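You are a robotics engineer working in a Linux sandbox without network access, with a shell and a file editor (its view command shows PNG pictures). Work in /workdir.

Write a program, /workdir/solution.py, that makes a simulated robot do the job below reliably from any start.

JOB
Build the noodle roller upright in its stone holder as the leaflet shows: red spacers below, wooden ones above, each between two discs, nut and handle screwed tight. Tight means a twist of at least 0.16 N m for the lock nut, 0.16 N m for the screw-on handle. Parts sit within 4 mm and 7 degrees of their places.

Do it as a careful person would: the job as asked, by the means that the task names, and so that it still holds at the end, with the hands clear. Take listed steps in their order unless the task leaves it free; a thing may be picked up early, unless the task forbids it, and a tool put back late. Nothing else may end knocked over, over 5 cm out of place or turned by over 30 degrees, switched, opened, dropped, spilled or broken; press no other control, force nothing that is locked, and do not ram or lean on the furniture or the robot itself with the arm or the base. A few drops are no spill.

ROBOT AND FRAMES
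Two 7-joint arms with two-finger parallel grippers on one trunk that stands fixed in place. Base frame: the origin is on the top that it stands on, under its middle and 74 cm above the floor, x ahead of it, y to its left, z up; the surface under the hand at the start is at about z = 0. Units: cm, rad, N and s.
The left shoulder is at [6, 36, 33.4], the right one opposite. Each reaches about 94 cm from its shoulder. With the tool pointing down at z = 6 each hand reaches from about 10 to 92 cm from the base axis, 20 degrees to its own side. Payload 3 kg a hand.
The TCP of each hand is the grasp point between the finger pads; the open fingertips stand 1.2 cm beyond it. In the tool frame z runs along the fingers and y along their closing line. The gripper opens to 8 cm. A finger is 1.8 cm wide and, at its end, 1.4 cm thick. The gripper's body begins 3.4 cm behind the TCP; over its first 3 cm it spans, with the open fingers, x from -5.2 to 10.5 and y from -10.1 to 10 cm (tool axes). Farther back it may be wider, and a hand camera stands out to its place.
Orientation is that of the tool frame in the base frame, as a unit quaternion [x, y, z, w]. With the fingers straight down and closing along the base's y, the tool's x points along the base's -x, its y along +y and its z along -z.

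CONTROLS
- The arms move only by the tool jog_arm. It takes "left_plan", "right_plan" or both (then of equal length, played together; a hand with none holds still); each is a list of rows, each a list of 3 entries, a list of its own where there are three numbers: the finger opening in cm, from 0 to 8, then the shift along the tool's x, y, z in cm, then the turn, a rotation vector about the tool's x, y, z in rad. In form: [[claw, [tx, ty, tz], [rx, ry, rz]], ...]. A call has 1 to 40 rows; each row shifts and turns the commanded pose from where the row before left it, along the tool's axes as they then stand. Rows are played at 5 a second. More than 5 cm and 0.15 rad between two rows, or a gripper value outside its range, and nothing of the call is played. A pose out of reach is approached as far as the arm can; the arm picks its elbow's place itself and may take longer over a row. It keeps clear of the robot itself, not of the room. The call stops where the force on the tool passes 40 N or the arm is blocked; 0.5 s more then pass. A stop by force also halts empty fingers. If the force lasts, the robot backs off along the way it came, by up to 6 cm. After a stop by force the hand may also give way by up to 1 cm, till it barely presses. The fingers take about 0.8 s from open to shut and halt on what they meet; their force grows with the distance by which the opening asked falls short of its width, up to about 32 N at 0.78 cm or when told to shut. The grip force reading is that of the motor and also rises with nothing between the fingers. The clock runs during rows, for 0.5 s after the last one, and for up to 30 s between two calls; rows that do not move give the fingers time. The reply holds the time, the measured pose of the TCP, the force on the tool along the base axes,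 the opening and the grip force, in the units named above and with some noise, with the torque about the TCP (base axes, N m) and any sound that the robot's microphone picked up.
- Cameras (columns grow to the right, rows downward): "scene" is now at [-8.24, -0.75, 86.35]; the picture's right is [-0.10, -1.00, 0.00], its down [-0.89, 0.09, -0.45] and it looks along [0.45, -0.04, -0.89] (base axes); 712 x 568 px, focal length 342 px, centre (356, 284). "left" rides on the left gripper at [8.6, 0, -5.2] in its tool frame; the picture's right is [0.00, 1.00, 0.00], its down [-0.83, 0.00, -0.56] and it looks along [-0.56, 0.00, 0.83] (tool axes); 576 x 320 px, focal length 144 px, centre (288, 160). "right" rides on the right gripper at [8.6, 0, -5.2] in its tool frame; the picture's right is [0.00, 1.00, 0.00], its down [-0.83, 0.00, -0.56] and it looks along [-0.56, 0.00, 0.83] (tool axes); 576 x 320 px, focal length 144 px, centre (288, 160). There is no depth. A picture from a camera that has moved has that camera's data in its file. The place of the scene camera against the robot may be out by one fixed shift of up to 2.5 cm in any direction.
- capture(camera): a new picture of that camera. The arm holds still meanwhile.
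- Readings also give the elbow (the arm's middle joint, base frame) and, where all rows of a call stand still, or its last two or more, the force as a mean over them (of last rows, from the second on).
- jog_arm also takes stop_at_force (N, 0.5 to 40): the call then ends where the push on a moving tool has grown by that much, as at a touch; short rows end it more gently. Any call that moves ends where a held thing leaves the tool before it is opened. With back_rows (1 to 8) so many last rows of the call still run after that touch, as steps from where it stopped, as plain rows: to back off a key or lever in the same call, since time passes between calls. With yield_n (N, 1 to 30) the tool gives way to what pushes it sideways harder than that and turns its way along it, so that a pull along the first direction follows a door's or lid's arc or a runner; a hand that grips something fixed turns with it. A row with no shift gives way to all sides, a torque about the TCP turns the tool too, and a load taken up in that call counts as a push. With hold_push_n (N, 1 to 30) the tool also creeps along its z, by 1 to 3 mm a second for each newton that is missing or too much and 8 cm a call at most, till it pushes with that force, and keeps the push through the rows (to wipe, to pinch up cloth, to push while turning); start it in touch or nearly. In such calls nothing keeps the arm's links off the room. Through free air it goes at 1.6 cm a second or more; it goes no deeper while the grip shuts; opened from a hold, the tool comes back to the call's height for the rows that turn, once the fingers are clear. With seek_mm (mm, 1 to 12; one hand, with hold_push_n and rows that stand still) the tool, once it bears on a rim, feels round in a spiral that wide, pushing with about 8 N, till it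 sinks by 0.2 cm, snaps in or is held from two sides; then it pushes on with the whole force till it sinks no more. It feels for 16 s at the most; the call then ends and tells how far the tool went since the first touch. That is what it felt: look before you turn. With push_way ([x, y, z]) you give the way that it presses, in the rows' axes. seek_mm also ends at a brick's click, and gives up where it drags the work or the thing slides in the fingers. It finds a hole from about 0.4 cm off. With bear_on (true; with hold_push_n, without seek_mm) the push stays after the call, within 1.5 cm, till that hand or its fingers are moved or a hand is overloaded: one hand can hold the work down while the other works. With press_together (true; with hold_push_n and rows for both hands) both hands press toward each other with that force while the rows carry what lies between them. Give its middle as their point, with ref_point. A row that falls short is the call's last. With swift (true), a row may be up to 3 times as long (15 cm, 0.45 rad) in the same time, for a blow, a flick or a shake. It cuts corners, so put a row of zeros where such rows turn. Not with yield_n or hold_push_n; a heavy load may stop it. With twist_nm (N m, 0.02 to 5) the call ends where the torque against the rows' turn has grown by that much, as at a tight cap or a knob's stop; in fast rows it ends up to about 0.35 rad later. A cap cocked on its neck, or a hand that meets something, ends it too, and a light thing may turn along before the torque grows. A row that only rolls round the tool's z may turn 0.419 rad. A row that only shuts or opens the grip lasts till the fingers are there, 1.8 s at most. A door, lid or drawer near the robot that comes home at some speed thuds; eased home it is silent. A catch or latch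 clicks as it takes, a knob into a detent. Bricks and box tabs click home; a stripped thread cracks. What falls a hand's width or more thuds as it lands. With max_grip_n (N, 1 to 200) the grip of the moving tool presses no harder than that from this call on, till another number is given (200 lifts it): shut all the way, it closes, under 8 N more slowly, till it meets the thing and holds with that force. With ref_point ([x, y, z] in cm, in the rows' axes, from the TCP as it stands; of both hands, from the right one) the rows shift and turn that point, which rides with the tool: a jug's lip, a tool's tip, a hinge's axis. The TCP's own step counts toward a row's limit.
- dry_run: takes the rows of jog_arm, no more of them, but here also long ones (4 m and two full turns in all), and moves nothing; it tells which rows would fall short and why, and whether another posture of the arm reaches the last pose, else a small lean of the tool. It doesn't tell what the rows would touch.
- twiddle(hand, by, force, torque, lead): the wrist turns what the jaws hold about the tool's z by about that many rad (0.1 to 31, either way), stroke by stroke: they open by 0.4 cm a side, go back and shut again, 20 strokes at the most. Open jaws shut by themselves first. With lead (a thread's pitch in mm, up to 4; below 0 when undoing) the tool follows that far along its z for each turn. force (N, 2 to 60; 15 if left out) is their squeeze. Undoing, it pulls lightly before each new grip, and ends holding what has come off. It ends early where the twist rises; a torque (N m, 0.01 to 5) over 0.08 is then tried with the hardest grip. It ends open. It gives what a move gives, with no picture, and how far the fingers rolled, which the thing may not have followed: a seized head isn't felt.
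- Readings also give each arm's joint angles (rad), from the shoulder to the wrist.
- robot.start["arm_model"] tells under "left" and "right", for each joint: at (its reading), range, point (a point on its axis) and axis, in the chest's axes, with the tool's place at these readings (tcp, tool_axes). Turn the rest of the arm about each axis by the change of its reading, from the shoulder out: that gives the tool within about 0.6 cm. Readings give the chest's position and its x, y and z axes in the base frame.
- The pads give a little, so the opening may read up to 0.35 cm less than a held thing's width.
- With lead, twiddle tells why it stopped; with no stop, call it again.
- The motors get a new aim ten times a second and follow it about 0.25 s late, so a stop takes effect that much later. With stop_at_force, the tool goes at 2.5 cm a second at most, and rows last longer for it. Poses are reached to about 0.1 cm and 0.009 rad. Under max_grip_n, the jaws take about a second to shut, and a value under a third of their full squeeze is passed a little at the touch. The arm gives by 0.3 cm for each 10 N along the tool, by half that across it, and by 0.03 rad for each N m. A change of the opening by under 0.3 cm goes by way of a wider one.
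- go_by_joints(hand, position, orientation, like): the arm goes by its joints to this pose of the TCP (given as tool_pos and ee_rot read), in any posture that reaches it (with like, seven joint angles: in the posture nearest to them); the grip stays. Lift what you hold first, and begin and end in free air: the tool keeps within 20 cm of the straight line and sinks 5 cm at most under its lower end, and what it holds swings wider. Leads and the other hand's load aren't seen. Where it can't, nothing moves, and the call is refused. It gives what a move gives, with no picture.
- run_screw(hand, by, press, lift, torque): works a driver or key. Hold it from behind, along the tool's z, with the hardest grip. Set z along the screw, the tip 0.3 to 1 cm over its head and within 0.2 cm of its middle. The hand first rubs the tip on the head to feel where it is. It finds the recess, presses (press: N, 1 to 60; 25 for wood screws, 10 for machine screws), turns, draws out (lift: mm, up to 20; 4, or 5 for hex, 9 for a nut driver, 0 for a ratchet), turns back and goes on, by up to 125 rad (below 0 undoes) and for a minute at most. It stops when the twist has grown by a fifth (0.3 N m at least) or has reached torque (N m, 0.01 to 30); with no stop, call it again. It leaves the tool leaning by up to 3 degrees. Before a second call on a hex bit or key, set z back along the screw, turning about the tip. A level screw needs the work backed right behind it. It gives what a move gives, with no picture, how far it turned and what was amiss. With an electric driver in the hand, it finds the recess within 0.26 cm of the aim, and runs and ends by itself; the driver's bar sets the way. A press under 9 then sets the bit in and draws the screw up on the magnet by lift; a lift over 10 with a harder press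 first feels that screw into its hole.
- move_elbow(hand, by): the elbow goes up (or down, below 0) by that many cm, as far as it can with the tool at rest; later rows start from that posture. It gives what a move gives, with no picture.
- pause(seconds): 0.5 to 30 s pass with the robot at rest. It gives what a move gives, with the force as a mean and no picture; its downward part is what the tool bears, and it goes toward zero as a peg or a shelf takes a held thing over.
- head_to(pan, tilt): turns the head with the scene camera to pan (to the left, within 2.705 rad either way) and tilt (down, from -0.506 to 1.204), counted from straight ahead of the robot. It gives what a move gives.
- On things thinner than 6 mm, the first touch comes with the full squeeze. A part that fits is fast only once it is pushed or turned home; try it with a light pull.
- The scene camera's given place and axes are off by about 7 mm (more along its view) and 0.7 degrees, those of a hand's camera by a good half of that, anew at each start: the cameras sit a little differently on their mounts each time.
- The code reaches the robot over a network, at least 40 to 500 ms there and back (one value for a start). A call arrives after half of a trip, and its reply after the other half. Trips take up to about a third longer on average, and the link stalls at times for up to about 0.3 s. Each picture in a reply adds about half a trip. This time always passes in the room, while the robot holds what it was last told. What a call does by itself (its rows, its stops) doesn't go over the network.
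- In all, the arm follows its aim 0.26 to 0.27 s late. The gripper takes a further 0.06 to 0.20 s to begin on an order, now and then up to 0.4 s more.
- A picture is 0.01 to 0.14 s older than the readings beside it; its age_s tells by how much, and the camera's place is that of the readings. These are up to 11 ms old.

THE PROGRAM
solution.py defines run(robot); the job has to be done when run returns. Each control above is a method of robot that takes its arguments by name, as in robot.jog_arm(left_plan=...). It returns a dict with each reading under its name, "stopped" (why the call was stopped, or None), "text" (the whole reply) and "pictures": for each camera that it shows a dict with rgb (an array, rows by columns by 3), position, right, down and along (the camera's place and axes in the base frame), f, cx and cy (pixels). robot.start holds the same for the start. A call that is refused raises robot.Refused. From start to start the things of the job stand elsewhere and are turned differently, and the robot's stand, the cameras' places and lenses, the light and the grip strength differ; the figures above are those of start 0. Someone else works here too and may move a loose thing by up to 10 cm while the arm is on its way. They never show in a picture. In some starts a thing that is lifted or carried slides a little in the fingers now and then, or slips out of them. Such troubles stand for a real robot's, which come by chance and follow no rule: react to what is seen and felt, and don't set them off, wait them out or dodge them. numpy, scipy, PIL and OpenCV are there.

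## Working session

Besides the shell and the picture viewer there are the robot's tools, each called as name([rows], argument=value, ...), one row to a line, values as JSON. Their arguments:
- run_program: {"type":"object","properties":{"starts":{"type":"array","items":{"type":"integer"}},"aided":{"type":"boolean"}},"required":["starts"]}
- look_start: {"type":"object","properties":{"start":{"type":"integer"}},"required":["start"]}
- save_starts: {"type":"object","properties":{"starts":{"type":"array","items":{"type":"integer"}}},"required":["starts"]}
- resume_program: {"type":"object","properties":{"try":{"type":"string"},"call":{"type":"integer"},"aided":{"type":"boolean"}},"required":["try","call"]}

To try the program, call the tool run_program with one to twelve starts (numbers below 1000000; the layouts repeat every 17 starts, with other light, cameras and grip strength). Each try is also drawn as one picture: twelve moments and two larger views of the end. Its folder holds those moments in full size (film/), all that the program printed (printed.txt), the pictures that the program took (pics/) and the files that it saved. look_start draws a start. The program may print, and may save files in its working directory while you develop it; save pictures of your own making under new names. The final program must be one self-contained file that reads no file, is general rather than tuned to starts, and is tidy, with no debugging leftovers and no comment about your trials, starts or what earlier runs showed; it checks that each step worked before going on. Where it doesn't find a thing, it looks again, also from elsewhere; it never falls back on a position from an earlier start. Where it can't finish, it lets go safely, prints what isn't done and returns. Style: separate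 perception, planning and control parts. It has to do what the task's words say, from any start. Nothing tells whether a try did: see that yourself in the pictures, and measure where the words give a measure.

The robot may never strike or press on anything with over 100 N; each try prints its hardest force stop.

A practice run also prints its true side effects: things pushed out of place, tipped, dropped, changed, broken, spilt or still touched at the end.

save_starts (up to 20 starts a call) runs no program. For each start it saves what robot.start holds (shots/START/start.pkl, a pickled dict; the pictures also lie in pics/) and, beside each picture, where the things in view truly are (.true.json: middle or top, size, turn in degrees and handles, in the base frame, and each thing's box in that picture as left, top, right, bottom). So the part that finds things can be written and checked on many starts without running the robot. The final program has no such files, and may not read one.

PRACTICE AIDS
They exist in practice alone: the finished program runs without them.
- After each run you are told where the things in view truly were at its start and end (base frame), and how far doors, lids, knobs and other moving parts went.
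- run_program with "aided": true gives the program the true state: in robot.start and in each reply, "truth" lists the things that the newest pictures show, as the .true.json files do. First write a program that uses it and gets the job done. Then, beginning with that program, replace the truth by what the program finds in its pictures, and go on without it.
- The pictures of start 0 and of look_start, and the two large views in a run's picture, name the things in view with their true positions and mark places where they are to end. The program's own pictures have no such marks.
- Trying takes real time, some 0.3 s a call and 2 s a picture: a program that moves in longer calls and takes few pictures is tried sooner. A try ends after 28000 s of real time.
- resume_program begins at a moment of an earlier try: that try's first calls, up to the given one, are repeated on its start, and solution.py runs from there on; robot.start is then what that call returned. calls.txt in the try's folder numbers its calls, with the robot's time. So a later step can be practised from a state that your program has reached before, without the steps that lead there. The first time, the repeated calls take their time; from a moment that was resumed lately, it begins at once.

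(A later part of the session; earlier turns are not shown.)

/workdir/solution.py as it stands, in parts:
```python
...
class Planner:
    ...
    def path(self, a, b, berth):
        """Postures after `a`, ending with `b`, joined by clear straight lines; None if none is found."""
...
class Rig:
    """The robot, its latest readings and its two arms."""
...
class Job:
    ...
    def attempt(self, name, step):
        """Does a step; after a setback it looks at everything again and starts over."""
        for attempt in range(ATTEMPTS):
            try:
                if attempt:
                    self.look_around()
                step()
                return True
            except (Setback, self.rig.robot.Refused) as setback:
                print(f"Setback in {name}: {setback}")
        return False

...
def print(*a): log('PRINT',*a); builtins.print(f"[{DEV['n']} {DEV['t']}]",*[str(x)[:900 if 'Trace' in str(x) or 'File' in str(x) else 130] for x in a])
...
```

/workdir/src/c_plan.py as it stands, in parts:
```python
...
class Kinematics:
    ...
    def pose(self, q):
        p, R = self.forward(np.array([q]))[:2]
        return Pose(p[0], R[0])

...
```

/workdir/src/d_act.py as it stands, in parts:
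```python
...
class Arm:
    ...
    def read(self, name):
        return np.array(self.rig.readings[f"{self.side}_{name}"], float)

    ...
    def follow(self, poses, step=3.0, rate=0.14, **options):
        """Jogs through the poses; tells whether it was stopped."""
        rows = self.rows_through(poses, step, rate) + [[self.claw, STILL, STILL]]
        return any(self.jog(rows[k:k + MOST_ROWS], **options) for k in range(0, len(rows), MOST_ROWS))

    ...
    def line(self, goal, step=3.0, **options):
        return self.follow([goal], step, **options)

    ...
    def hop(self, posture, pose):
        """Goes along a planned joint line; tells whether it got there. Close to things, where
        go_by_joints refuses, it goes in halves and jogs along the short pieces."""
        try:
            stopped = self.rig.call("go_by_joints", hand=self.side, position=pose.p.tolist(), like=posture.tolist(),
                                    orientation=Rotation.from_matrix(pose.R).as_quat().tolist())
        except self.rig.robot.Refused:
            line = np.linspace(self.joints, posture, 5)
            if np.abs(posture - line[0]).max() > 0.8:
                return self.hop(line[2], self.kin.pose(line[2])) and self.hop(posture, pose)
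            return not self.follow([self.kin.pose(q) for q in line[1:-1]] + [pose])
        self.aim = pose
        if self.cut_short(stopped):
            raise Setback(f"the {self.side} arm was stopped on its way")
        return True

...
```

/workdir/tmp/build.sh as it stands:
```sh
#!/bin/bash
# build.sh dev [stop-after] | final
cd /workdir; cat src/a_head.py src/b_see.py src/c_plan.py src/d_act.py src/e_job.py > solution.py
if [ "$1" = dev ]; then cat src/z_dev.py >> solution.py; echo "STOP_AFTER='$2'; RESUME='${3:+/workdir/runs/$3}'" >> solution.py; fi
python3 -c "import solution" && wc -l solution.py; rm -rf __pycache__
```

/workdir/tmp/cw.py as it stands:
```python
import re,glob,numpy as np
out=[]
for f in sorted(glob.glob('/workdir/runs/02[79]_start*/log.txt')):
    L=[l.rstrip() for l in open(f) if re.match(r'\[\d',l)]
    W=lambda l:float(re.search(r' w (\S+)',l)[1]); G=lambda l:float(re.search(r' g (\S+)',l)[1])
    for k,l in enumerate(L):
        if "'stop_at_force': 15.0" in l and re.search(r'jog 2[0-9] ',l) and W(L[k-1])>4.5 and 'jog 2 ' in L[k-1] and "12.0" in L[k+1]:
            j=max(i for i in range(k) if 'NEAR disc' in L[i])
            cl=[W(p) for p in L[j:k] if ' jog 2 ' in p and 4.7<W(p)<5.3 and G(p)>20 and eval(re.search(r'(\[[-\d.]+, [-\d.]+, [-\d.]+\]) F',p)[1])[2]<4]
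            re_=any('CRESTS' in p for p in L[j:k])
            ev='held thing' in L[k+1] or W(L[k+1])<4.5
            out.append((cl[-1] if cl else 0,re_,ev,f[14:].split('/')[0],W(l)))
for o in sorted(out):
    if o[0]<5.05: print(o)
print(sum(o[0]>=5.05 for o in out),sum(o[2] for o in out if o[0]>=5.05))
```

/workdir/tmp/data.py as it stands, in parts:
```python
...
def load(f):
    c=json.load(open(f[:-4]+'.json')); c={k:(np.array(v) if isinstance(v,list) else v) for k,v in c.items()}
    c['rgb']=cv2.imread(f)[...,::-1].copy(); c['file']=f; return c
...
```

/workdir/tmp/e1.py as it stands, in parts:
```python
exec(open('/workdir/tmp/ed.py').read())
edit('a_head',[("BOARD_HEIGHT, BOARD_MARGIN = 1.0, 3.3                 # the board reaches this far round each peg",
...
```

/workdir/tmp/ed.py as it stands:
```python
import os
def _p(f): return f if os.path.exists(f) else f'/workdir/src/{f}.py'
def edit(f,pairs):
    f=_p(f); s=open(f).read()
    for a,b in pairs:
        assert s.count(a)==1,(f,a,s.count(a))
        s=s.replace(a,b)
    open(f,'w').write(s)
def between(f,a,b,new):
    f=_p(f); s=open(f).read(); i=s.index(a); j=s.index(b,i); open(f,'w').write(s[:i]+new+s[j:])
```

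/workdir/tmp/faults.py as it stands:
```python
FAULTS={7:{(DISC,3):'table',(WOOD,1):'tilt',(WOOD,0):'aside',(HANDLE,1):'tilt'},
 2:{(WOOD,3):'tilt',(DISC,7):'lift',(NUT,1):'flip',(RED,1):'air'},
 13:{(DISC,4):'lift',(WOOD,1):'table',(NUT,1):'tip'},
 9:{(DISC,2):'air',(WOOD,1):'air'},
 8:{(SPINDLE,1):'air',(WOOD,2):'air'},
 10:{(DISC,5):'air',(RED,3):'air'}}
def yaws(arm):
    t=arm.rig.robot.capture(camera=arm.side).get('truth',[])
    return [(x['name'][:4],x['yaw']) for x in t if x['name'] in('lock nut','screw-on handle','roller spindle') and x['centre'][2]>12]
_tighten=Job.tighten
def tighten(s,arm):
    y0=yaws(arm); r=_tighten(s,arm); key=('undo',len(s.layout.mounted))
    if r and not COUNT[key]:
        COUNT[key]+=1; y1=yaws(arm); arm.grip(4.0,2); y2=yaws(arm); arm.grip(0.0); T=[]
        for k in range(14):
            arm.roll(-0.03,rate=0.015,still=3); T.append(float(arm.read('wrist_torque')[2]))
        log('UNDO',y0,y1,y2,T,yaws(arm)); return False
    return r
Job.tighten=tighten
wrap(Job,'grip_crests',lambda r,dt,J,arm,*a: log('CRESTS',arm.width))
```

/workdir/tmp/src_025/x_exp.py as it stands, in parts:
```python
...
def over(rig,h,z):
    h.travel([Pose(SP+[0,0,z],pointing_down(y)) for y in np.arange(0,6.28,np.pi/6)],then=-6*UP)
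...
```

```bash
cd /workdir; sed -i 's/if o\[0\]<5.05: print(o)/if o[0]>=5.05 and (o[2] or o[1]): print(o)/' tmp/cw.py; python3 tmp/cw.py; grep -n "^\[1[34][0-9] " runs/029_start100/log.txt | cut -c1-260 | tail -22; sed -n '/^14[6-9] /p;/^15[0-2] /p' runs/029_start100/calls.txt | cut -c1-300
```

```text
(5.05, False, True, '027_start109', 4.97)
(5.05, False, True, '029_start9', 4.94)
(5.05, True, False, '029_start100', 5.13)
(5.05, True, False, '029_start110', 5.08)
(5.05, True, False, '029_start7', 5.0)
(5.06, True, False, '029_start110', 5.11)
(5.06, True, True, '029_start102', 4.97)
(5.07, True, False, '029_start103', 5.1)
(5.07, True, False, '029_start108', 5.12)
(5.07, True, False, '029_start9', 5.08)
(5.08, False, True, '027_start103', 4.01)
(5.08, True, True, '029_start102', 4.96)
(5.1, True, False, '029_start103', 5.11)
(5.12, True, False, '029_start100', 5.13)
54 5
211:[131 255.7] NEAR disc [ 39.7  -43.35   2.2 ]  moved [ 0.01 -0.05  0.  ] true[39.6, -43.4, 2.2] tilt 0 err[0.1  0.05 0.  ]
212:[132 257.0]   r jog 2  [39.64, -43.29, 9.43] F [0.2, 0.6, 0.6] T [-0.01, -0.03, 0.01] w 6.81 q [ 0.36 -0.02 -0.58  2.9  -0.03  0.26 -1.24] g 0.1 
213:[133 261.8]   r jog 21 {'stop_at_force': 6.0} [39.76, -43.34, 2.39] F [0.0, -0.1, 0.2] T [-0.04, -0.03, 0.03] w 6.81 q [ 0.03  0.3  -0.09  2.8   0.66  0.04 -1.76] g 0.0 
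214:[134 263.7]   r jog 2  [39.76, -43.34, 2.4] F [-0.6, -0.1, 0.6] T [-0.01, 0.02, 0.01] w 4.99 q [ 0.03  0.3  -0.09  2.8   0.66  0.04 -1.76] g 25.5 
215:[135 265.3]   r jog 5  [39.65, -43.42, 9.4] F [0.0, -0.9, -1.1] T [0.04, 0.01, -0.02] w 4.99 q [ 0.39 -0.02 -0.62  2.9  -0.03  0.25 -1.25] g 25.9 
216:[136 269.1]   r go_   [43.0, -21.55, 26.82] F [-0.5, 0.3, -0.4] T [-0.05, 0.03, 0.02] w 4.99 q [ 0.65 -0.33 -0.27  2.57 -0.12  1.   -1.23] g 25.8 
217:[137 270.2]   r go_   [40.79, -7.14, 38.04] F [0.0, -0.3, -0.8] T [0.02, -0.01, 0.01] w 4.99 q [ 0.88 -0.49 -0.19  2.52 -0.04  0.81 -1.22] g 26.3 
218:[138 271.2]   r go_   [35.75, -7.11, 31.1] F [0.8, 0.7, -1.2] T [0.03, 0.06, -0.02] w 4.99 q [ 0.92 -0.38 -0.14  2.52 -0.06  0.99 -1.28] g 25.8 
219:[139 271.2] DRY every row is in reach
220:[139 271.2] TRAVEL right 1.9s of 48 cost 0.0 q [ 0.92 -0.38 -0.14  2.52 -0.06  0.99 -1.28]
221:[140 271.2] LOOK right
222:[140 271.2] TIP [36.6  -8.39 27.4 ] moved [0.02 0.02 0.  ] ([36.5, -8.5, 14.2], 0, -14.0)
223:[140 271.2] HELD disc [0.04 0.   0.19] [-0. -0. -1.] -> [ 0.15 -0.03 -0.  ] true[35.8, -7.2, 30.9] tilt 0 err[-0.03  0.06  0.01]
224:[141 272.5]   r jog 2  [36.74, -8.28, 30.92] F [-0.2, 0.7, -1.0] T [0.02, -0.01, 0.02] w 4.99 q [ 0.9  -0.39 -0.16  2.53 -0.07  0.99 -1.31] g 25.5 
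225:[142 275.1]   r jog 10 {'stop_at_force': 4.0} [36.6, -8.32, 28.77] F [1.0, 0.0, 0.1] T [0.04, 0.0, 0.0] w 4.99 q [ 0.9  -0.36 -0.17  2.57 -0.07  0.93 -1.31] g 25.7 
226:[143 276.1]   r jog 2  [36.6, -8.32, 28.78] F [0.0, 0.4, -0.9] T [0.08, -0.03, 0.02] w 4.99 q [ 0.9  -0.36 -0.17  2.57 -0.07  0.93 -1.31] g 26.2 
227:[144 277.1]   r jog 2  [36.5, -8.42, 28.75] F [-0.3, -0.5, -0.9] T [0.01, -0.02, 0.05] w 4.99 q [ 0.9  -0.36 -0.17  2.57 -0.07  0.93 -1.31] g 26.0 
228:[145 278.1]   r jog 2  [36.62, -8.29, 28.8] F [0.1, -0.5, -0.4] T [0.05, 0.01, 0.0] w 4.99 q [ 0.9  -0.36 -0.17  2.57 -0.07  0.93 -1.31] g 25.9 
229:[146 280.9]   r jog 11 {'stop_at_force': 4.0} [36.68, -8.37, 26.14] F [-0.3, -0.5, 0.1] T [-0.01, 0.03, -0.02] w 4.99 q [ 0.9  -0.32 -0.17  2.6  -0.07  0.85 -1.31] g 26.0 
230:[147 281.9]   r jog 2  [36.67, -8.38, 26.12] F [-0.1, -0.5, 0.0] T [0.0, 0.02, -0.03] w 5.02 q [ 0.9  -0.32 -0.17  2.6  -0.07  0.85 -1.31] g 8.7 
231:[148 286.7]   r jog 21 {'stop_at_force': 15.0} [36.5, -8.21, 26.09] F [0.2, 0.9, 0.2] T [0.03, -0.05, 0.02] w 4.94 q [ 0.96  0.22  0.22  2.25 -0.94  1.82 -0.51] g 7.1 
232:[149 288.8]   r jog 30 {'stop_at_force': 12.0} [36.47, -8.3, 23.07] F [0.4, 0.3, -1.3] T [-0.01, -0.05, 0.02] w 3.86 q [ 0.96  0.28  0.22  2.25 -0.94  1.78 -0.46] g 2.7 ['stopped in row 8 (right hand): the held thing left the tool; the commanded pose is no
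146 286.7 s jog_arm
147 288.8 s jog_arm
148 290.4 s jog_arm
149 294.4 s jog_arm
150 294.5 s capture
151 296.3 s go_by_joints
152 298.9 s go_by_joints
```

```bash
cd /workdir; cp -r src tmp/src_029; python3 - <<'E'
exec(open('/workdir/tmp/ed.py').read())
edit('d_act',[('''        go_by_joints refuses, it goes in halves and jogs along the short pieces."""''',
'''        go_by_joints refuses, it goes in halves and jogs along the short pieces, for as long as
        the arm, which then picks its elbow's place itself, stays near the line."""'''),
('''            if np.abs(posture - line[0]).max() > 0.8:
                return self.hop(line[2], self.kin.pose(line[2])) and self.hop(posture, pose)
            return not self.follow([self.kin.pose(q) for q in line[1:-1]] + [pose])
''','''            if np.abs(posture - line[0]).max() < 0.8:
                return not self.follow([self.kin.pose(q) for q in line[1:-1]] + [pose])
            halfway = self.hop(line[2], self.kin.pose(line[2])) and np.abs(self.joints - line[2]).max() < 0.35
            return halfway and self.hop(posture, pose)
''')])
E
cat src/b_see.py | sed -n 1,300p
```

```text
# ======================================================================================
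# Perception
# ======================================================================================

# The mix of red, green and blue in which each colour stands out; for greys, plain brightness.
TONES = {"red": (1, -0.5, -0.5), "green": (-0.8, 1, -0.2), "gold": (0.4, 0.6, -1), "wood": (0.7, 0.3, -0.8),
         "glaring gold": (0, 1, -0.5), "steel": (0.3, 0.4, 0.3), "stone": (0.3, 0.4, 0.3)}
GREYS = ("steel", "stone")
ASKEW = 0.12                # a disc that seems to tilt less than this lies level
TABLE = np.mgrid[10:48:1.5, -45:40:1.5, 0:1].reshape(3, -1).T


def sample(image, pixels):
    """Values of an image between its pixels."""
    return ndimage.map_coordinates(image, np.moveaxis(pixels[..., ::-1], -1, 0), order=1, mode="nearest")


class Picture:
    """One picture of a camera. `mount` is the camera's shift and turn against its stated
    place; it is shared by all pictures of that camera, so a better value improves them all."""
    COARSE = 4

    def __init__(self, shot, mount, balls):
        self.stated = Pose(np.array(shot["position"], float),
                           Rotation.from_matrix(np.array([shot["right"], shot["down"], shot["along"]]).T).as_matrix())
        self.mount, self.focal, self.middle = mount, shot["f"], np.array([shot["cx"], shot["cy"]]) - 0.5
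        self.size = np.array(shot["rgb"].shape[1::-1])
        self.robot_depth = self._depth_of(*balls)
        self.rgb = self._balanced(shot["rgb"].astype(np.float32))
        self.maps = {}

    def camera(self, mount=None):
        mount = self.mount if mount is None else mount
        return Pose(self.stated.to_base(mount[:3]), self.stated.R @ turn(mount[3:]))

    def project(self, points, mount=None):
        local = self.camera(mount).to_tool(points)
        return self.middle + self.focal * local[..., :2] / local[..., 2:].clip(0.5)

    def rays(self, pixels):
        flat = (pixels - self.middle) / self.focal
        return unit(np.concatenate([flat, np.ones_like(flat[..., :1])], -1)) @ self.camera().R.T

    def inside(self, pixels, border=2):
        return ((pixels >= border) & (pixels < self.size - 1 - border)).all(-1)

    def sees(self, points, wedges=()):
        """Whether points are in the picture and hidden neither by the robot nor by the leaflet."""
        camera, pixels = self.camera(), self.project(points)
        lines = points - camera.p
        cells = (np.clip(pixels, 0, self.size - 1) / self.COARSE).astype(int)
        clear = np.linalg.norm(lines, axis=-1) < self.robot_depth[cells[..., 1], cells[..., 0]]
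        for normals, offsets in wedges:
            slope = lines @ normals.T
            share = (offsets - normals @ camera.p) / np.where(slope == 0, 1e-9, slope)
            clear &= np.where(slope < 0, share, 0).max(-1) > np.where(slope >= 0, share, 1).min(-1).clip(None, 1)
        return clear & self.inside(pixels) & (lines @ camera.R[:, 2] > 1.5)

    def _depth_of(self, centres, radii):
        grid = np.stack(np.meshgrid(*(np.arange(0, n, self.COARSE) + self.COARSE / 2 for n in self.size)), -1)
        offsets = centres - self.camera().p
        outside = np.linalg.norm(offsets, axis=1) > radii + 1
        along = self.rays(grid) @ offsets[outside].T
        hit = (along > 0) & ((offsets[outside] ** 2).sum(1) - along ** 2 < radii[outside] ** 2)
        return np.where(hit, along, np.inf).min(-1)

    def _balanced(self, rgb):
        """The picture with the table turned neutral grey."""
        pixels = self.project(TABLE[self.sees(TABLE)]).round().astype(int)
        table = rgb[pixels[:, 1], pixels[:, 0]] if len(pixels) > 60 else rgb[::4, ::4].reshape(-1, 3)
        logs = np.log(table + 4)
        return rgb / np.exp(np.median(logs - logs[:, 1:2], 0))

    def tone(self, colour):
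        if ("tone", colour) not in self.maps:
            self.maps["tone", colour] = ndimage.gaussian_filter(self.rgb @ np.float32(TONES[colour]), 0.7)
        return self.maps["tone", colour]

    def edges(self):
        """Edge directions as doubled angles, with a length from 0 (flat) to 1 (sharp)."""
        if "edges" not in self.maps:
            down, right = np.gradient(self.tone("steel"))
            slope = right + 1j * down
            self.maps["edges"] = ndimage.gaussian_filter(slope ** 2 / (np.abs(slope) ** 2 + 12), 0.7)
        return self.maps["edges"]

    def glints(self):
        """How fast the brightness changes, from 0 to 1; 0 on coloured parts."""
        if "glints" not in self.maps:
            slope = np.hypot(*np.gradient(np.log(ndimage.gaussian_filter(self.rgb.min(-1), 0.7) + 10)))
            coloured = ndimage.maximum_filter(self.mask("red") + self.mask("green") + self.mask("gold"), 3) > 0
            self.maps["glints"] = (slope / 0.12).clip(0, 1) * ~coloured
        return self.maps["glints"]

    def mask(self, colour):
        """1 where the picture has this colour, else 0."""
        if ("mask", colour) not in self.maps:
            logs = np.log(ndimage.gaussian_filter(self.rgb, (0.6, 0.6, 0)) + 4)
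            a, b = logs[..., 0] - logs[..., 1], logs[..., 1] - logs[..., 2]
            clipped = 0.04 * (logs[..., 0] > 5.4)        # what the red may have lost in a glare
            masks = {"red": a - 1.5 * b.clip(0) > 0.3, "green": (a < -0.2) & (b > 0),
                     "gold": (b > 0.42) & (b > 2.1 * a) & (a > -0.05),
                     "wood": (a > 0.04) & (a < 0.4) & (b > 0.12) & (b < 0.6) & (b > 1.1 * a)
                     & (b < 3 * (a + clipped)),
                     "paper": (a + 2 * b > 0.1) & (a + 2 * b < 0.42)}
            masks["gold"] |= ndimage.binary_dilation(masks["gold"], iterations=3) & (logs[..., 1] > 5.25)    # glints
            self.maps.update({("mask", name): mask.astype(np.float32) for name, mask in masks.items()})
        return self.maps["mask", colour]


def trace(corners, spacing):
    """Evenly spaced points on a closed convex curve and their outward normals."""
    hull = cv2.convexHull(corners.astype(np.float32))[:, 0].astype(float)
    steps = np.roll(hull, -1, 0) - hull
    lengths = np.linalg.norm(steps, axis=1).clip(1e-6)
    ends = np.cumsum(lengths)
    count = int(np.clip(ends[-1] / spacing, 12, 110))
    marks = (np.arange(count) + 0.5) * ends[-1] / count
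    side = np.searchsorted(ends, marks)
    along = steps[side] / lengths[side, None]
    return hull[side] + along * (marks - ends[side] + lengths[side])[:, None], along[:, ::-1] * (1, -1)


def outline(picture, thing):
    """Pixels and normals of a thing's edges, and which of them belong to its silhouette."""
    kind = thing.kind
    curves = [trace(picture.project(np.vstack([thing.ring(*ring) for ring in kind.rings])), 1.2)]
    height = (picture.camera().p - thing.centre) @ thing.axis
    if abs(height) > kind.length / 2 + 1:
        faces = [trace(picture.project(thing.ring(np.sign(height) * kind.length / 2, r)), 1.2) for r in kind.face]
        hull = curves[0][0].astype(np.float32)
        for pixels, normals in faces:
            depth = np.array([cv2.pointPolygonTest(hull, tuple(pixel), True) for pixel in pixels])
            curves.append((pixels[depth > 1.2], normals[depth > 1.2]))
    pixels, normals = (np.vstack(part) for part in zip(*curves))
    return pixels, normals, np.arange(len(pixels)) < len(curves[0][0])


@dataclass
class Sighting:
    """Where the middle of a thing lies in a picture; `weight` turns a pixel error into standard errors."""
    picture: Picture
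    pixel: np.ndarray
    weight: np.ndarray
    support: float

    def error(self, centre, mount=None):
        return self.weight @ (self.picture.project(centre, mount) - self.pixel)


def edge_strength(picture, colour, pixels, normals, rim):
    """How sharp an edge crosses each normal, from 0 to 1; a coloured rim has to fall off outward."""
    def slope(image):
        return sample(image, pixels - 0.7 * normals) - sample(image, pixels + 0.7 * normals)

    strength = np.abs(slope(picture.tone("steel")))
    if colour not in GREYS:
        strength = np.where(rim, slope(picture.tone(colour)).clip(0), 0.5 * strength)
    return strength * picture.inside(pixels)


def sight(picture, thing, reach, wedges=()):
    """Finds a thing's outline within `reach` cm of where it is expected; None if it is not there."""
    if not picture.sees(thing.centre, wedges):
        return None
    pixels, normals, rim = outline(picture, thing)
    scale = picture.focal / picture.camera().to_tool(thing.centre)[2]
    wave = 0.2 * scale if thing.kind is DISC else 0.0
    span = max(reach * scale, 1.5)
    steps = np.linspace(-span, span, min(2 * int(span) + 3, 45))
    shifts = np.stack(np.meshgrid(steps, steps), -1).reshape(-1, 2)
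    strength = edge_strength(picture, thing.kind.colour, pixels + shifts[:, None], normals, rim)
    scores = (strength / (strength + 10)).mean(1).reshape(len(steps), -1)
    scores = ndimage.gaussian_filter(scores, 0.5 * wave / (steps[1] - steps[0]), mode="nearest").ravel()
    shift = shifts[np.argmax(scores * (1 - 0.15 * (shifts ** 2).sum(1) / span ** 2))]
    middle = picture.project(thing.centre)
    stretch = (normals[:, :, None] * (pixels - middle)[:, None]).reshape(-1, 4)
    design = np.column_stack([normals, rim, stretch])
    prior = np.r_[0.3, 0.3, 2.0, np.full(4, 60.0 if thing.kind is DISC else 1000.0)]
    fit = np.r_[shift, np.zeros(5)]
    for width in (2.5, 1.8, 1.5):
        offsets = np.linspace(-1, 1, 25) * (width + 1.5 * wave)
        start = pixels + fit[:2] + (design[:, 2:] @ fit[2:])[:, None] * normals
        strength = edge_strength(picture, thing.kind.colour, start + offsets[:, None, None] * normals, normals, rim)
        peak = strength.max(0).clip(1e-3)
        crest = (strength - 0.7 * peak).clip(0) * (np.abs(offsets[:, None] - offsets[strength.argmax(0)]) < 1.2)
        found = offsets @ crest / crest.sum(0).clip(1e-6)
        trust = peak ** 2 / (peak ** 2 + 25) * (strength[[0, -1]].max(0) < 0.95 * peak)
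        step = np.zeros(7)
        for _ in range(4):
            weights = trust / (1 + ((found - design @ step) / (0.6 + wave)) ** 2)
            normal = design.T @ (weights[:, None] * design) + np.diag(prior)
            step = np.linalg.solve(normal, design.T @ (weights * found) - prior * np.r_[0, 0, fit[2:]])
        fit += step
    information = np.linalg.inv(np.linalg.inv(normal)[:2, :2] * (0.8 + wave) ** 2 + 0.15 ** 2 * np.eye(2))
    return Sighting(picture, middle + fit[:2], np.linalg.cholesky(information).T, weights.mean())


def locate(thing, pictures, ways, wedges=(), support=0.35):
    """Moves a thing to where the pictures show it; None if they do not.
    Each row of `ways` is a direction in which it may be off, as long as its likely error."""
    ways, found = np.array(ways, float), thing
    for reach in (2 * np.linalg.norm(ways, axis=1).max(), 0.25):
        sightings = [sight(picture, found, reach, wedges) for picture in pictures]
        sightings = [sighting for sighting in sightings if sighting and sighting.support > support]
        if not sightings:
            return None

        def errors(x):
            return np.concatenate([sighting.error(thing.centre + x @ ways) for sighting in sightings] + [x])

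        found = thing.at(thing.centre + least_squares(errors, np.zeros(len(ways)), loss="soft_l1", f_scale=2).x @ ways)
    return found


def level(doubt):
    """The ways in which a thing at a known height may be off."""
    return doubt * np.array([EX, EY])


def calibrate(things, pictures, wedges=()):
    """Improves the cameras' mounts and the things' places until all pictures agree.
    The things stand at known heights, and the pictures look at them from several sides."""
    mounts = list({id(picture.mount): picture.mount for picture in pictures}.values())
    spread = np.tile([0.25, 0.25, 0.5, 0.006, 0.006, 0.006], len(mounts))
    for reach in (1.0, 0.4):
        seen = [(k, [id(m) for m in mounts].index(id(picture.mount)), sight(picture, thing, reach, wedges))
                for picture in pictures for k, thing in enumerate(things)
                if picture.focal * thing.kind.radius / np.linalg.norm(thing.centre - picture.stated.p) > 4
                and picture.sees(thing.ring(thing.kind.length / 2, thing.kind.radius, 8), wedges).all()]
        seen = [entry for entry in seen if entry[2] and entry[2].support > 0.6]
        before = np.array([thing.centre for thing in things])

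        def errors(x):
            trial, shifts = x[:len(spread)].reshape(-1, 6), x[len(spread):].reshape(-1, 2)
            centres = before + np.column_stack([shifts, np.zeros(len(shifts))])
            return np.concatenate([sighting.error(centres[k], trial[m]) for k, m, sighting in seen]
                                  + [x[:len(spread)] / spread, 0.3 * shifts.ravel()])

        x = least_squares(errors, np.r_[np.ravel(mounts), np.zeros(2 * len(things))], loss="soft_l1",
                          f_scale=1.5, x_scale=np.r_[spread, np.full(2 * len(things), 0.3)], max_nfev=15).x
        for mount, better in zip(mounts, x[:len(spread)].reshape(-1, 6)):
            mount[:] = better
        for thing, shift in zip(things, x[len(spread):].reshape(-1, 2)):
            thing.centre = thing.centre + (*shift, 0)


def table_grid(height, step, around=None, radius=0.0):
    """Points at one height over the whole table, or within `radius` of a point."""
    if around is None:
        return np.mgrid[4:67:step, -66:48:step, height:height + 0.5].reshape(3, -1).T
    offsets = np.mgrid[-radius:radius + 1e-6:step, -radius:radius + 1e-6:step, 0:1].reshape(3, -1).T
    return offsets + (*around[:2], height)


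def vote(pictures, centres, radius, wedges, *scores):
    """The mean over the pictures that show each centre, near ones first, of the summed score(picture, centres)."""
    total, weights = np.zeros(len(centres)), np.full(len(centres), 0.03 * len(pictures))
    for picture in pictures:
        seen = picture.sees(centres, wedges)
        size = picture.focal * radius / np.linalg.norm(centres[seen] - picture.stated.p, axis=1)
        weight = ((size - 1.5) / 5).clip(0, 1)
        total[seen] += weight * sum(score(picture, centres[seen]) for score in scores)
        weights[seen] += weight
    return total / weights


def colour_score(kind, axis):
    """Scores how well a patch of the kind's colour fills its silhouette and no more."""
    low, high = kind.rings[0][0], kind.rings[-1][0]
    angles = np.arange(12)[:, None, None] * np.pi / 6 + 0.1

    def score(picture, centres):
        rays = centres - picture.stated.p
        first = unit(np.cross(rays, axis + 1e-3 * EX))
        ways = np.cos(angles) * first + np.sin(angles) * unit(np.cross(rays, first))
        along = (ways @ axis)[..., None]
        middle = centres + (low + high) / 2 * axis
        rim = kind.radius * unit(ways - along * axis) + (high - low) / 2 * np.tanh(4 * along) * axis
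        margin = 0.35 + 1.5 * np.linalg.norm(rays, axis=1, keepdims=True) / picture.focal
        mask = picture.mask(kind.colour)
        inner = sample(mask, picture.project(middle + np.array([0.8, 0.55])[:, None, None, None] * rim))
        return inner.mean((0, 1)) - 0.8 * sample(mask, picture.project(middle + rim + margin * ways)).mean(0)

    return score


def end_score(kind, axis):
    """Scores what tells how a part is turned: the dark bore in a spacer's end, the edges of a handle's ferrule."""
    def ferrule(picture, centres):
        points = np.vstack([Thing(kind, np.zeros(3), axis).ring(FERRULE_AT + along, 0.8, 6) for along in (-0.5, 0)])
        return 0.3 * sample(np.abs(picture.edges()), picture.project(centres[:, None] + points)).mean(1)

    def bore(picture, centres):
        facing = unit(picture.stated.p - centres) @ axis
        ends = centres + np.sign(facing)[:, None] * kind.length / 2 * axis
        brightness, ring = picture.tone("steel"), Thing(kind, np.zeros(3), axis).ring(0.0, 0.95, 8)
        around = np.percentile(sample(brightness, picture.project(ends[:, None] + ring)), 20, axis=1)
        return (1 - sample(brightness, picture.project(ends)) / (around + 1)).clip(0, 0.3) * (np.abs(facing) > 0.3)
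```

```bash
cd /workdir; cat src/b_see.py | sed -n 300,600p
```

```text
    if kind is HANDLE and axis[2] < 0.7:
        return ferrule
    return bore if kind.face else lambda picture, centres: 0.0


def edges_along(picture, lines):
    """How well edges run along each line of points."""
    pixels = picture.project(lines)
    steps = np.diff(pixels, axis=1) @ (1, 1j)
    edges = sample(picture.edges(), (pixels[:, 1:] + pixels[:, :-1]) / 2)
    return -(edges * np.exp(-2j * np.angle(steps))).real.mean(1)


def edge_score(*curves):
    """Scores how well edges run along some curves, each given as points from the centre."""
    return lambda picture, centres: np.mean([edges_along(picture, centres[:, None] + curve) for curve in curves], 0)


def face_rings(kind):
    """The bore's and the rim's edge on the top of an upright thing, as closed curves from its centre."""
    rings = [Thing(kind, np.zeros(3)).ring(kind.length / 2, radius, count)
             for radius, count in zip(kind.face, (12, 24))]
    return [np.vstack([ring, ring[:1]]) for ring in rings]


def holder_score(picture, centres):
    """Scores the edges of the holder's bore, of its rim and of the near half of its foot."""
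    bore, rim = (edges_along(picture, centres[:, None] + ring) for ring in face_rings(HOLDER))
    near = np.angle((picture.stated.p - centres) @ (1, 1j, 0))[:, None] + np.linspace(-1.35, 1.35, 13)
    foot = HOLDER.radius * (np.cos(near)[..., None] * EX + np.sin(near)[..., None] * EY) - HOLDER.length / 2 * UP
    return (bore + 2 * rim + edges_along(picture, centres[:, None] + foot)) / 4


def glint_score(picture, centres):
    """Scores glints on the nut's top and calm round it, for the nut may mirror the very grey of the table."""
    nut = Thing(NUT, np.zeros(3))
    top, around = np.vstack([nut.ring(0.55, 0.55, 6), nut.ring(0.55, 1.2, 12)]), nut.ring(0.0, 2.6, 12)
    on, off = (sample(picture.glints(), picture.project(centres[:, None] + points)).mean(1) for points in (top, around))
    return on - off


def best_apart(scores, centres, floor, apart, count):
    """Numbers of the best-scoring centres that lie apart from each other."""
    chosen, scores = [], scores.copy()
    while len(chosen) < count and len(scores) and scores.max() > floor:
        chosen.append(int(np.argmax(scores)))
        scores[np.linalg.norm((centres - centres[chosen[-1]])[:, :2], axis=1) < apart] = -1
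    return chosen


def rest_poses(kind):
    """The heights and axes at which a loose part can rest."""
    if kind is DISC:
        return [(PEG_HEIGHT, UP), (kind.length / 2, UP)]
    lying = [(kind.radius, heading(angle)) for angle in np.arange(24 if kind is HANDLE else 12) * np.pi / 12]
    return lying if kind is GRIP else [(kind.length / 2, UP)] + lying


def clear_of(grid, taken):
    rods = [rod for thing in taken for rod in thing.rods()]
    return grid[(rod_distance(grid, rods) > 0.6) & (trunk_distance(grid) > 1.5)]


def find_coloured(kind, pictures, wedges, count, taken=(), like=None):
    """Up to `count` parts of one kind, the clearest first, away from the things already taken.
    With `like`, only those that lie near that thing and rest as it does."""
    def coloured(picture, points):
        return sample(ndimage.maximum_filter(picture.mask(kind.colour), 3), picture.project(points))

    places, scores, things = {}, [], []
    for number, (height, axis) in enumerate([(like.centre[2], like.axis)] if like else rest_poses(kind)):
        if height not in places:
            grid = table_grid(height, 0.35, like and like.centre, 3.0)
            places[height] = clear_of(grid[vote(pictures, grid, kind.radius, wedges, coloured) > 0.45], taken)
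        votes = vote(pictures, places[height], kind.radius, wedges, colour_score(kind, axis), end_score(kind, axis))
        votes -= 0.05 * (number > 0 and kind is not GRIP)
        for k in best_apart(votes, places[height], 0.4, 2.0, count + 3):
            scores.append(votes[k])
            things.append(Thing(kind, places[height][k], axis))
    centres = np.array([thing.centre for thing in things])
    apart = max(1.8 * kind.radius, 0.7 * kind.length)
    return [things[k] for k in best_apart(np.array(scores), centres, 0.4, apart, count)]


def find_askew(disc, pictures, wedges):
    """A disc with its true height and tilt, for after a fall it may lean on a peg or on the board's edge."""
    pictures = [picture for picture in pictures if picture.sees(disc.ring(0.0, DISC.radius, 8), wedges).all()
                and np.linalg.norm(disc.centre - picture.stated.p) < 56]
    if len(pictures) < 2:
        return disc
    circle, random = Thing(DISC, np.zeros(3)).ring(0.0, 1.0, 24), np.random.default_rng(0)
    mean, spread = np.r_[disc.centre, 0, 0], np.array([0.6, 0.6, 0.8, 0.3, 0.3])
    for _ in range(10):
        trials = random.normal(mean, spread, (200, 5))
        spokes = np.einsum("nij,kj->nki", turn(trials[:, 3:] @ (EX, EY)), circle)
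        rings = [trials[:, None, :3] + (DISC.radius + side) * spokes for side in (-0.25, 0.25)]
        inner, outer = (np.array([sample(picture.tone("glaring gold"), picture.project(ring)) for picture in pictures])
                        for ring in rings)
        scores = np.tanh((inner - outer) / 100).mean((0, 2))
        best = trials[np.argsort(-scores)[:25]]
        mean, spread = best.mean(0), 1.15 * best.std(0)
    if np.linalg.norm(mean[3:]) > ASKEW:
        return Thing(DISC, mean[:3], turn(mean[3:] @ (EX, EY)) @ UP)
    heights = [z for z in (PEG_HEIGHT, BOARD_HEIGHT + DISC.length / 2, DISC.length / 2) if abs(z - mean[2]) < 0.25]
    return Thing(DISC, np.r_[mean[:2], (heights or mean[2:])[0]])


def find_holder(pictures, wedges, like=None):
    """The holder, with `like` near that place and most readily right there; None if nothing looks like it."""
    grid = clear_of(table_grid(HOLDER.length / 2, 0.5, like and like.centre, 12.0), [])
    votes = vote(pictures, grid, HOLDER.radius, wedges, holder_score)
    if like:
        votes += 0.1 * (np.linalg.norm(grid - like.centre, axis=1) < 1)
    return Thing(HOLDER, grid[np.argmax(votes)]) if votes.max() > 0.27 else None


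def find_nut(pictures, wedges, taken, like=None):
    """The nut, away from the things already taken; None if nothing looks like it."""
    grid = clear_of(table_grid(NUT.length / 2, 0.3, like and like.centre, 3.0), taken)
    votes = vote(pictures, grid, NUT.radius, wedges, edge_score(*face_rings(NUT)), glint_score)
    return Thing(NUT, grid[np.argmax(votes)]) if len(grid) and votes.max() > 0.52 else None


def find_spindle(pictures, wedges, like=None):
    """The lying spindle: a green grip with a straight shaft leading from it."""
    best, found = 0.3, None
    for grip in find_coloured(GRIP, pictures, wedges, 2, like=like and like.piece(GRIP, GRIP_AT)):
        grip = locate(grip, pictures, level(0.4), wedges) or grip
        bearing = np.arctan2(grip.axis[1], grip.axis[0])
        for angle in bearing + np.add.outer([0, np.pi], np.radians(np.arange(-16, 16.1, 0.6))).ravel():
            axis = unit(heading(angle) + SPINDLE_SLOPE * UP)
            spindle = Thing(SPINDLE, grip.centre - GRIP_AT * axis, axis)
            sides = [np.linspace(-7, 12, 20)[:, None] * axis + side * heading(angle + np.pi / 2)
                     for side in (-0.45, 0.45)]
            score = vote(pictures, spindle.centre[None], GRIP.radius, wedges, edge_score(*sides))[0]
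            if score > best:
                best, found = score, spindle
    grip = found and locate(found.piece(GRIP, GRIP_AT), pictures, [0.8 * found.axis * (1, 1, 0)], wedges)
    return grip.piece(SPINDLE, -GRIP_AT) if grip else found


def leaflet_score(pictures, feet, yaw, band):
    """Scores how well the paper's warm white ends along the leaflet's foot and the lower part of its sides."""
    back, along = heading(yaw), heading(yaw + np.pi / 2)
    rise = unit(LEAFLET_LEAN * back + LEAFLET_HEIGHT * UP)
    edges = [(np.linspace(-0.47, 0.47, 16)[:, None] * LEAFLET_WIDTH * along, rise, -back)]
    edges += [(np.arange(2, 14, 1.5)[:, None] * rise + LEAFLET_WIDTH / 2 * side, -side, side)
              for side in (along, -along)]
    total, count = 0.0, 10.0
    for picture in pictures:
        for line, *ways in edges:
            points = feet[:, None] + line
            on, off = (sample(picture.mask("paper"), picture.project(points + band * way)) for way in ways)
            seen = picture.sees(points)
            total, count = total + ((on - off) * seen).sum(1), count + seen.sum(1)
    return total / count


def fit_leaflet(pictures, foot, yaw, band, spans):
    """The best foot and yaw within `spans` (along x, along y, of the turn) of the given ones, and their score."""
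    xs, ys, turns = (np.arange(-span, span + 1e-6, step * band) for span, step in zip(spans, (0.7, 0.7, 0.03)))
    feet, yaws = foot + np.stack(np.meshgrid(xs, ys, 0.0), -1).reshape(-1, 3), yaw + turns
    scores = np.array([leaflet_score(pictures, feet, angle, band) for angle in yaws])
    good_yaws, good_feet = np.nonzero(scores > scores.max() - 0.02)
    return feet[good_feet].mean(0), yaws[good_yaws].mean(), scores.max()


def find_leaflet(overview, pictures):
    """The leaflet as a wedge, roughly from the overview and then from the hands' pictures; None if it does not show."""
    foot, yaw, score = fit_leaflet([overview], np.array([51.0, -8.0, 0.0]), 0.0, 1.3, (15, 32, 0.4))
    for band, spans in ((1.0, (4.9, 4.9, 0.06)), (0.5, (0.7, 0.7, 0.015))):
        foot, yaw, _ = fit_leaflet([overview, *pictures], foot, yaw, band, spans)
    return leaflet_wedge(foot, yaw) if score > 0.45 else None


def refine(thing, pictures, wedges):
    """A roughly known loose part at its exact place; a lying one is first turned till its outline fits best."""
    def fit(trial):
        return sum(sighting.support for picture in pictures if (sighting := sight(picture, trial, 0.6, wedges)))

    if not thing.upright:
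        swings = np.linspace(-0.28, 0.28, 15)
        trials = [Thing(thing.kind, thing.centre, turn(swing * UP) @ thing.axis) for swing in swings]
        thing = trials[np.argmax(ndimage.gaussian_filter([fit(trial) for trial in trials], 1.0))]
    return locate(thing, pictures, level(0.12 * thing.kind.radius + 0.15), wedges)


def find_near(thing, pictures, wedges, others):
    """A loose thing again, close to where it was; None if it is gone."""
    if thing.kind is SPINDLE:
        found = find_spindle(pictures, wedges, thing)
        along = found and (found.centre - thing.centre) @ found.axis
        return found and found.at(found.centre - along * (abs(along) < 2) * found.axis)
    if thing.kind is NUT:
        rough = find_nut(pictures, wedges, others, thing)
    else:
        rough = next(iter(find_coloured(thing.kind, pictures, wedges, 1, others, thing)), None)
    return rough and refine(rough, pictures, wedges)


def find_tip(layout, pictures, doubt):
    """The standing spindle's tip near where it was, by its thread or by the nut on it; None if it does not show."""
    kind, height = (NUT, SEATS[NUT]) if NUT in layout.mounted else (THREAD, TIP_HEIGHT - THREAD.length / 2)
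    mark = locate(Thing(kind, np.r_[layout.tip[:2], height]), pictures, level(doubt), support=0.3)
    return mark and np.r_[mark.centre[:2], TIP_HEIGHT]


def find_held(held, pose, picture):
    """A held part again, in tool axes; None if it does not show."""
    across = np.cross(pose.R[:, 1], pose.R @ held.axis)
    found = locate(held.carried(pose), [picture], [0.4 * across, 0.05 * pose.R[:, 1]])
    return found and found.carried(pose.inverse())


def share_coloured(picture, colours, points):
    """The share of the points that show one of the colours."""
    return np.max([sample(picture.mask(colour), picture.project(points)) for colour in colours], 0).mean()


@dataclass
class Layout:
    """Where things stand. `tip` is known once the spindle stands; `mounted` is what it carries.
    The `pegs` of the discs' board are where the discs were first seen."""
    leaflet: tuple = None
    holder: Thing = None
    loose: list = field(default_factory=list)
    tip: np.ndarray = None
    mounted: list = field(default_factory=list)
    pegs: list = field(default_factory=list)

    def wanted(self):
        """How many parts of each kind should lie about."""
        return Counter(STACK + [NUT, HANDLE] + [SPINDLE] * (self.tip is None)) - Counter(self.mounted)

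    def missing(self):
        return self.wanted() - Counter(thing.kind for thing in self.loose)

    def stack_top(self):
        return COLLAR_TOP + sum(kind.length for kind in self.mounted)

    def wedges(self):
        """What may hide a loose part."""
        wedges = [self.leaflet, column(self.holder.centre, HOLDER.radius, HOLDER.length)]
        if self.tip is not None:
            wedges += [column(self.tip, DISC.radius + 0.4, self.stack_top() + WOOD.length)]
        return wedges

    def parts(self, kind):
        return [thing for thing in self.loose if thing.kind is kind]

    def others(self, thing):
        return [other for other in self.loose if other is not thing]

    def survey(self, overview, pictures):
        """Finds everything afresh in the hands' pictures; tells whether the leaflet and the holder show."""
        self.leaflet = find_leaflet(overview, pictures) or self.leaflet
        holder = self.leaflet and find_holder(pictures, [self.leaflet], self.holder)
        if holder is None:
            return False
        holder = locate(holder, pictures, level(0.5), [self.leaflet]) or holder
        if self.tip is not None and np.linalg.norm(holder.centre - self.holder.centre) > 0.6:
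            self.tip = self.tip + holder.centre - self.holder.centre
        self.holder, wanted = holder, self.wanted()
        wedges = self.wedges()
        found = [find_spindle(pictures, wedges)] if wanted[SPINDLE] else []
        for kind in (DISC, RED, WOOD, HANDLE):
            found += find_coloured(kind, pictures, wedges, wanted[kind], [holder, *filter(None, found)])
        if wanted[NUT]:
            found.append(find_nut(pictures, wedges, [holder, *self.pegs, *filter(None, found)]))
        found = [find_askew(thing, pictures, wedges) if thing.kind is DISC and self.pegs else thing
                 for thing in filter(None, found)]
        self.loose = [thing if thing.kind is SPINDLE else refine(thing, pictures, wedges) or thing for thing in found]
        return True

    def disturbed(self, picture):
        """Whether the picture shows bare table where a coloured part should lie."""
        for thing in self.loose:
            body = thing.piece(GRIP, GRIP_AT) if thing.kind is SPINDLE else thing
            points = body.ring(0.2 * body.kind.length, 0.7 * body.kind.radius, 12)
            size = picture.focal * body.kind.radius / np.linalg.norm(body.centre - picture.stated.p)
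            if body.kind.colour not in GREYS and size > 4 and picture.sees(points, self.wedges()).all():
                if share_coloured(picture, ("red", "green", "gold", "wood"), points) < 0.1:
                    return True
        return False

    def shows_on_top(self, picture, kind):
        """Whether a part of this kind lies on top of the stack."""
        top = Thing(kind, np.r_[self.tip[:2], self.stack_top() + kind.length])
        points = top.ring(0.0, 1.9 if not self.mounted else 1.05, 24)
        near = (points - top.centre) @ (picture.stated.p - top.centre) > 0
        return share_coloured(picture, [kind.colour], points[near]) > 0.4
```

```bash
cd /workdir; python3 - <<'E'
exec(open('/workdir/tmp/ed.py').read())
edit('e_job',[('''        """Does a step; after a setback it looks at everything again and starts over."""''',
'''        """Does a step; after a setback, a refused call or a fit that breaks down it looks at everything
        again and starts over."""'''),
('''except (Setback, self.rig.robot.Refused) as setback:''','''except (Setback, self.rig.robot.Refused, ValueError) as setback:''')])
E
echo "FAULTS={}" > tmp/faults.py; tmp/build.sh final; awk 'length>120' solution.py; python3 -m pyflakes solution.py 2>&1 | head; python3 - <<'E'
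import re,ast,collections
s=open('/workdir/solution.py').read()
t=ast.parse(s)
names=set()
for n in ast.walk(t):
    if isinstance(n,(ast.FunctionDef,ast.ClassDef)): names.add(n.name)
    if isinstance(n,ast.Name) and isinstance(n.ctx,ast.Store): names.add(n.id)
    if isinstance(n,ast.arg): names.add(n.arg)
    if isinstance(n,ast.alias): names.add(n.asname or n.name)
w=collections.Counter(re.findall(r'\w+',s))
print([n for n in names if w[n]<2])
print([l for l in s.split('\n') if re.search(r'open\(|pickle|truth|debug|TODO|start \d|run \d',l)])
E
python3 - <<'E'
# offline check of hop: a robot that refuses every joint move and never leaves its posture
import sys,pickle,numpy as np
sys.path.insert(0,'/workdir'); sys.dont_write_bytecode=True
import solution as S
st=pickle.load(open('/workdir/shots/0/start.pkl','rb'))
class R:
    start=st; n=0
    class Refused(Exception): pass
    def go_by_joints(s,**k): s.n+=1; raise s.Refused()
    def jog_arm(s,**k): s.n+=1; return {**st,'stopped':None}
r=R(); rig=S.Rig(r); a=rig.left
a.cut_short=lambda stopped: False
q=a.joints+np.array([.3,.2,.5,.2,2.5,0,-2.6]); print(a.hop(q,a.kin.pose(q)),r.n)
E
```

```text
2071 solution.py
python3.13: No module named pyflakes
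[]
[]
False 4
```

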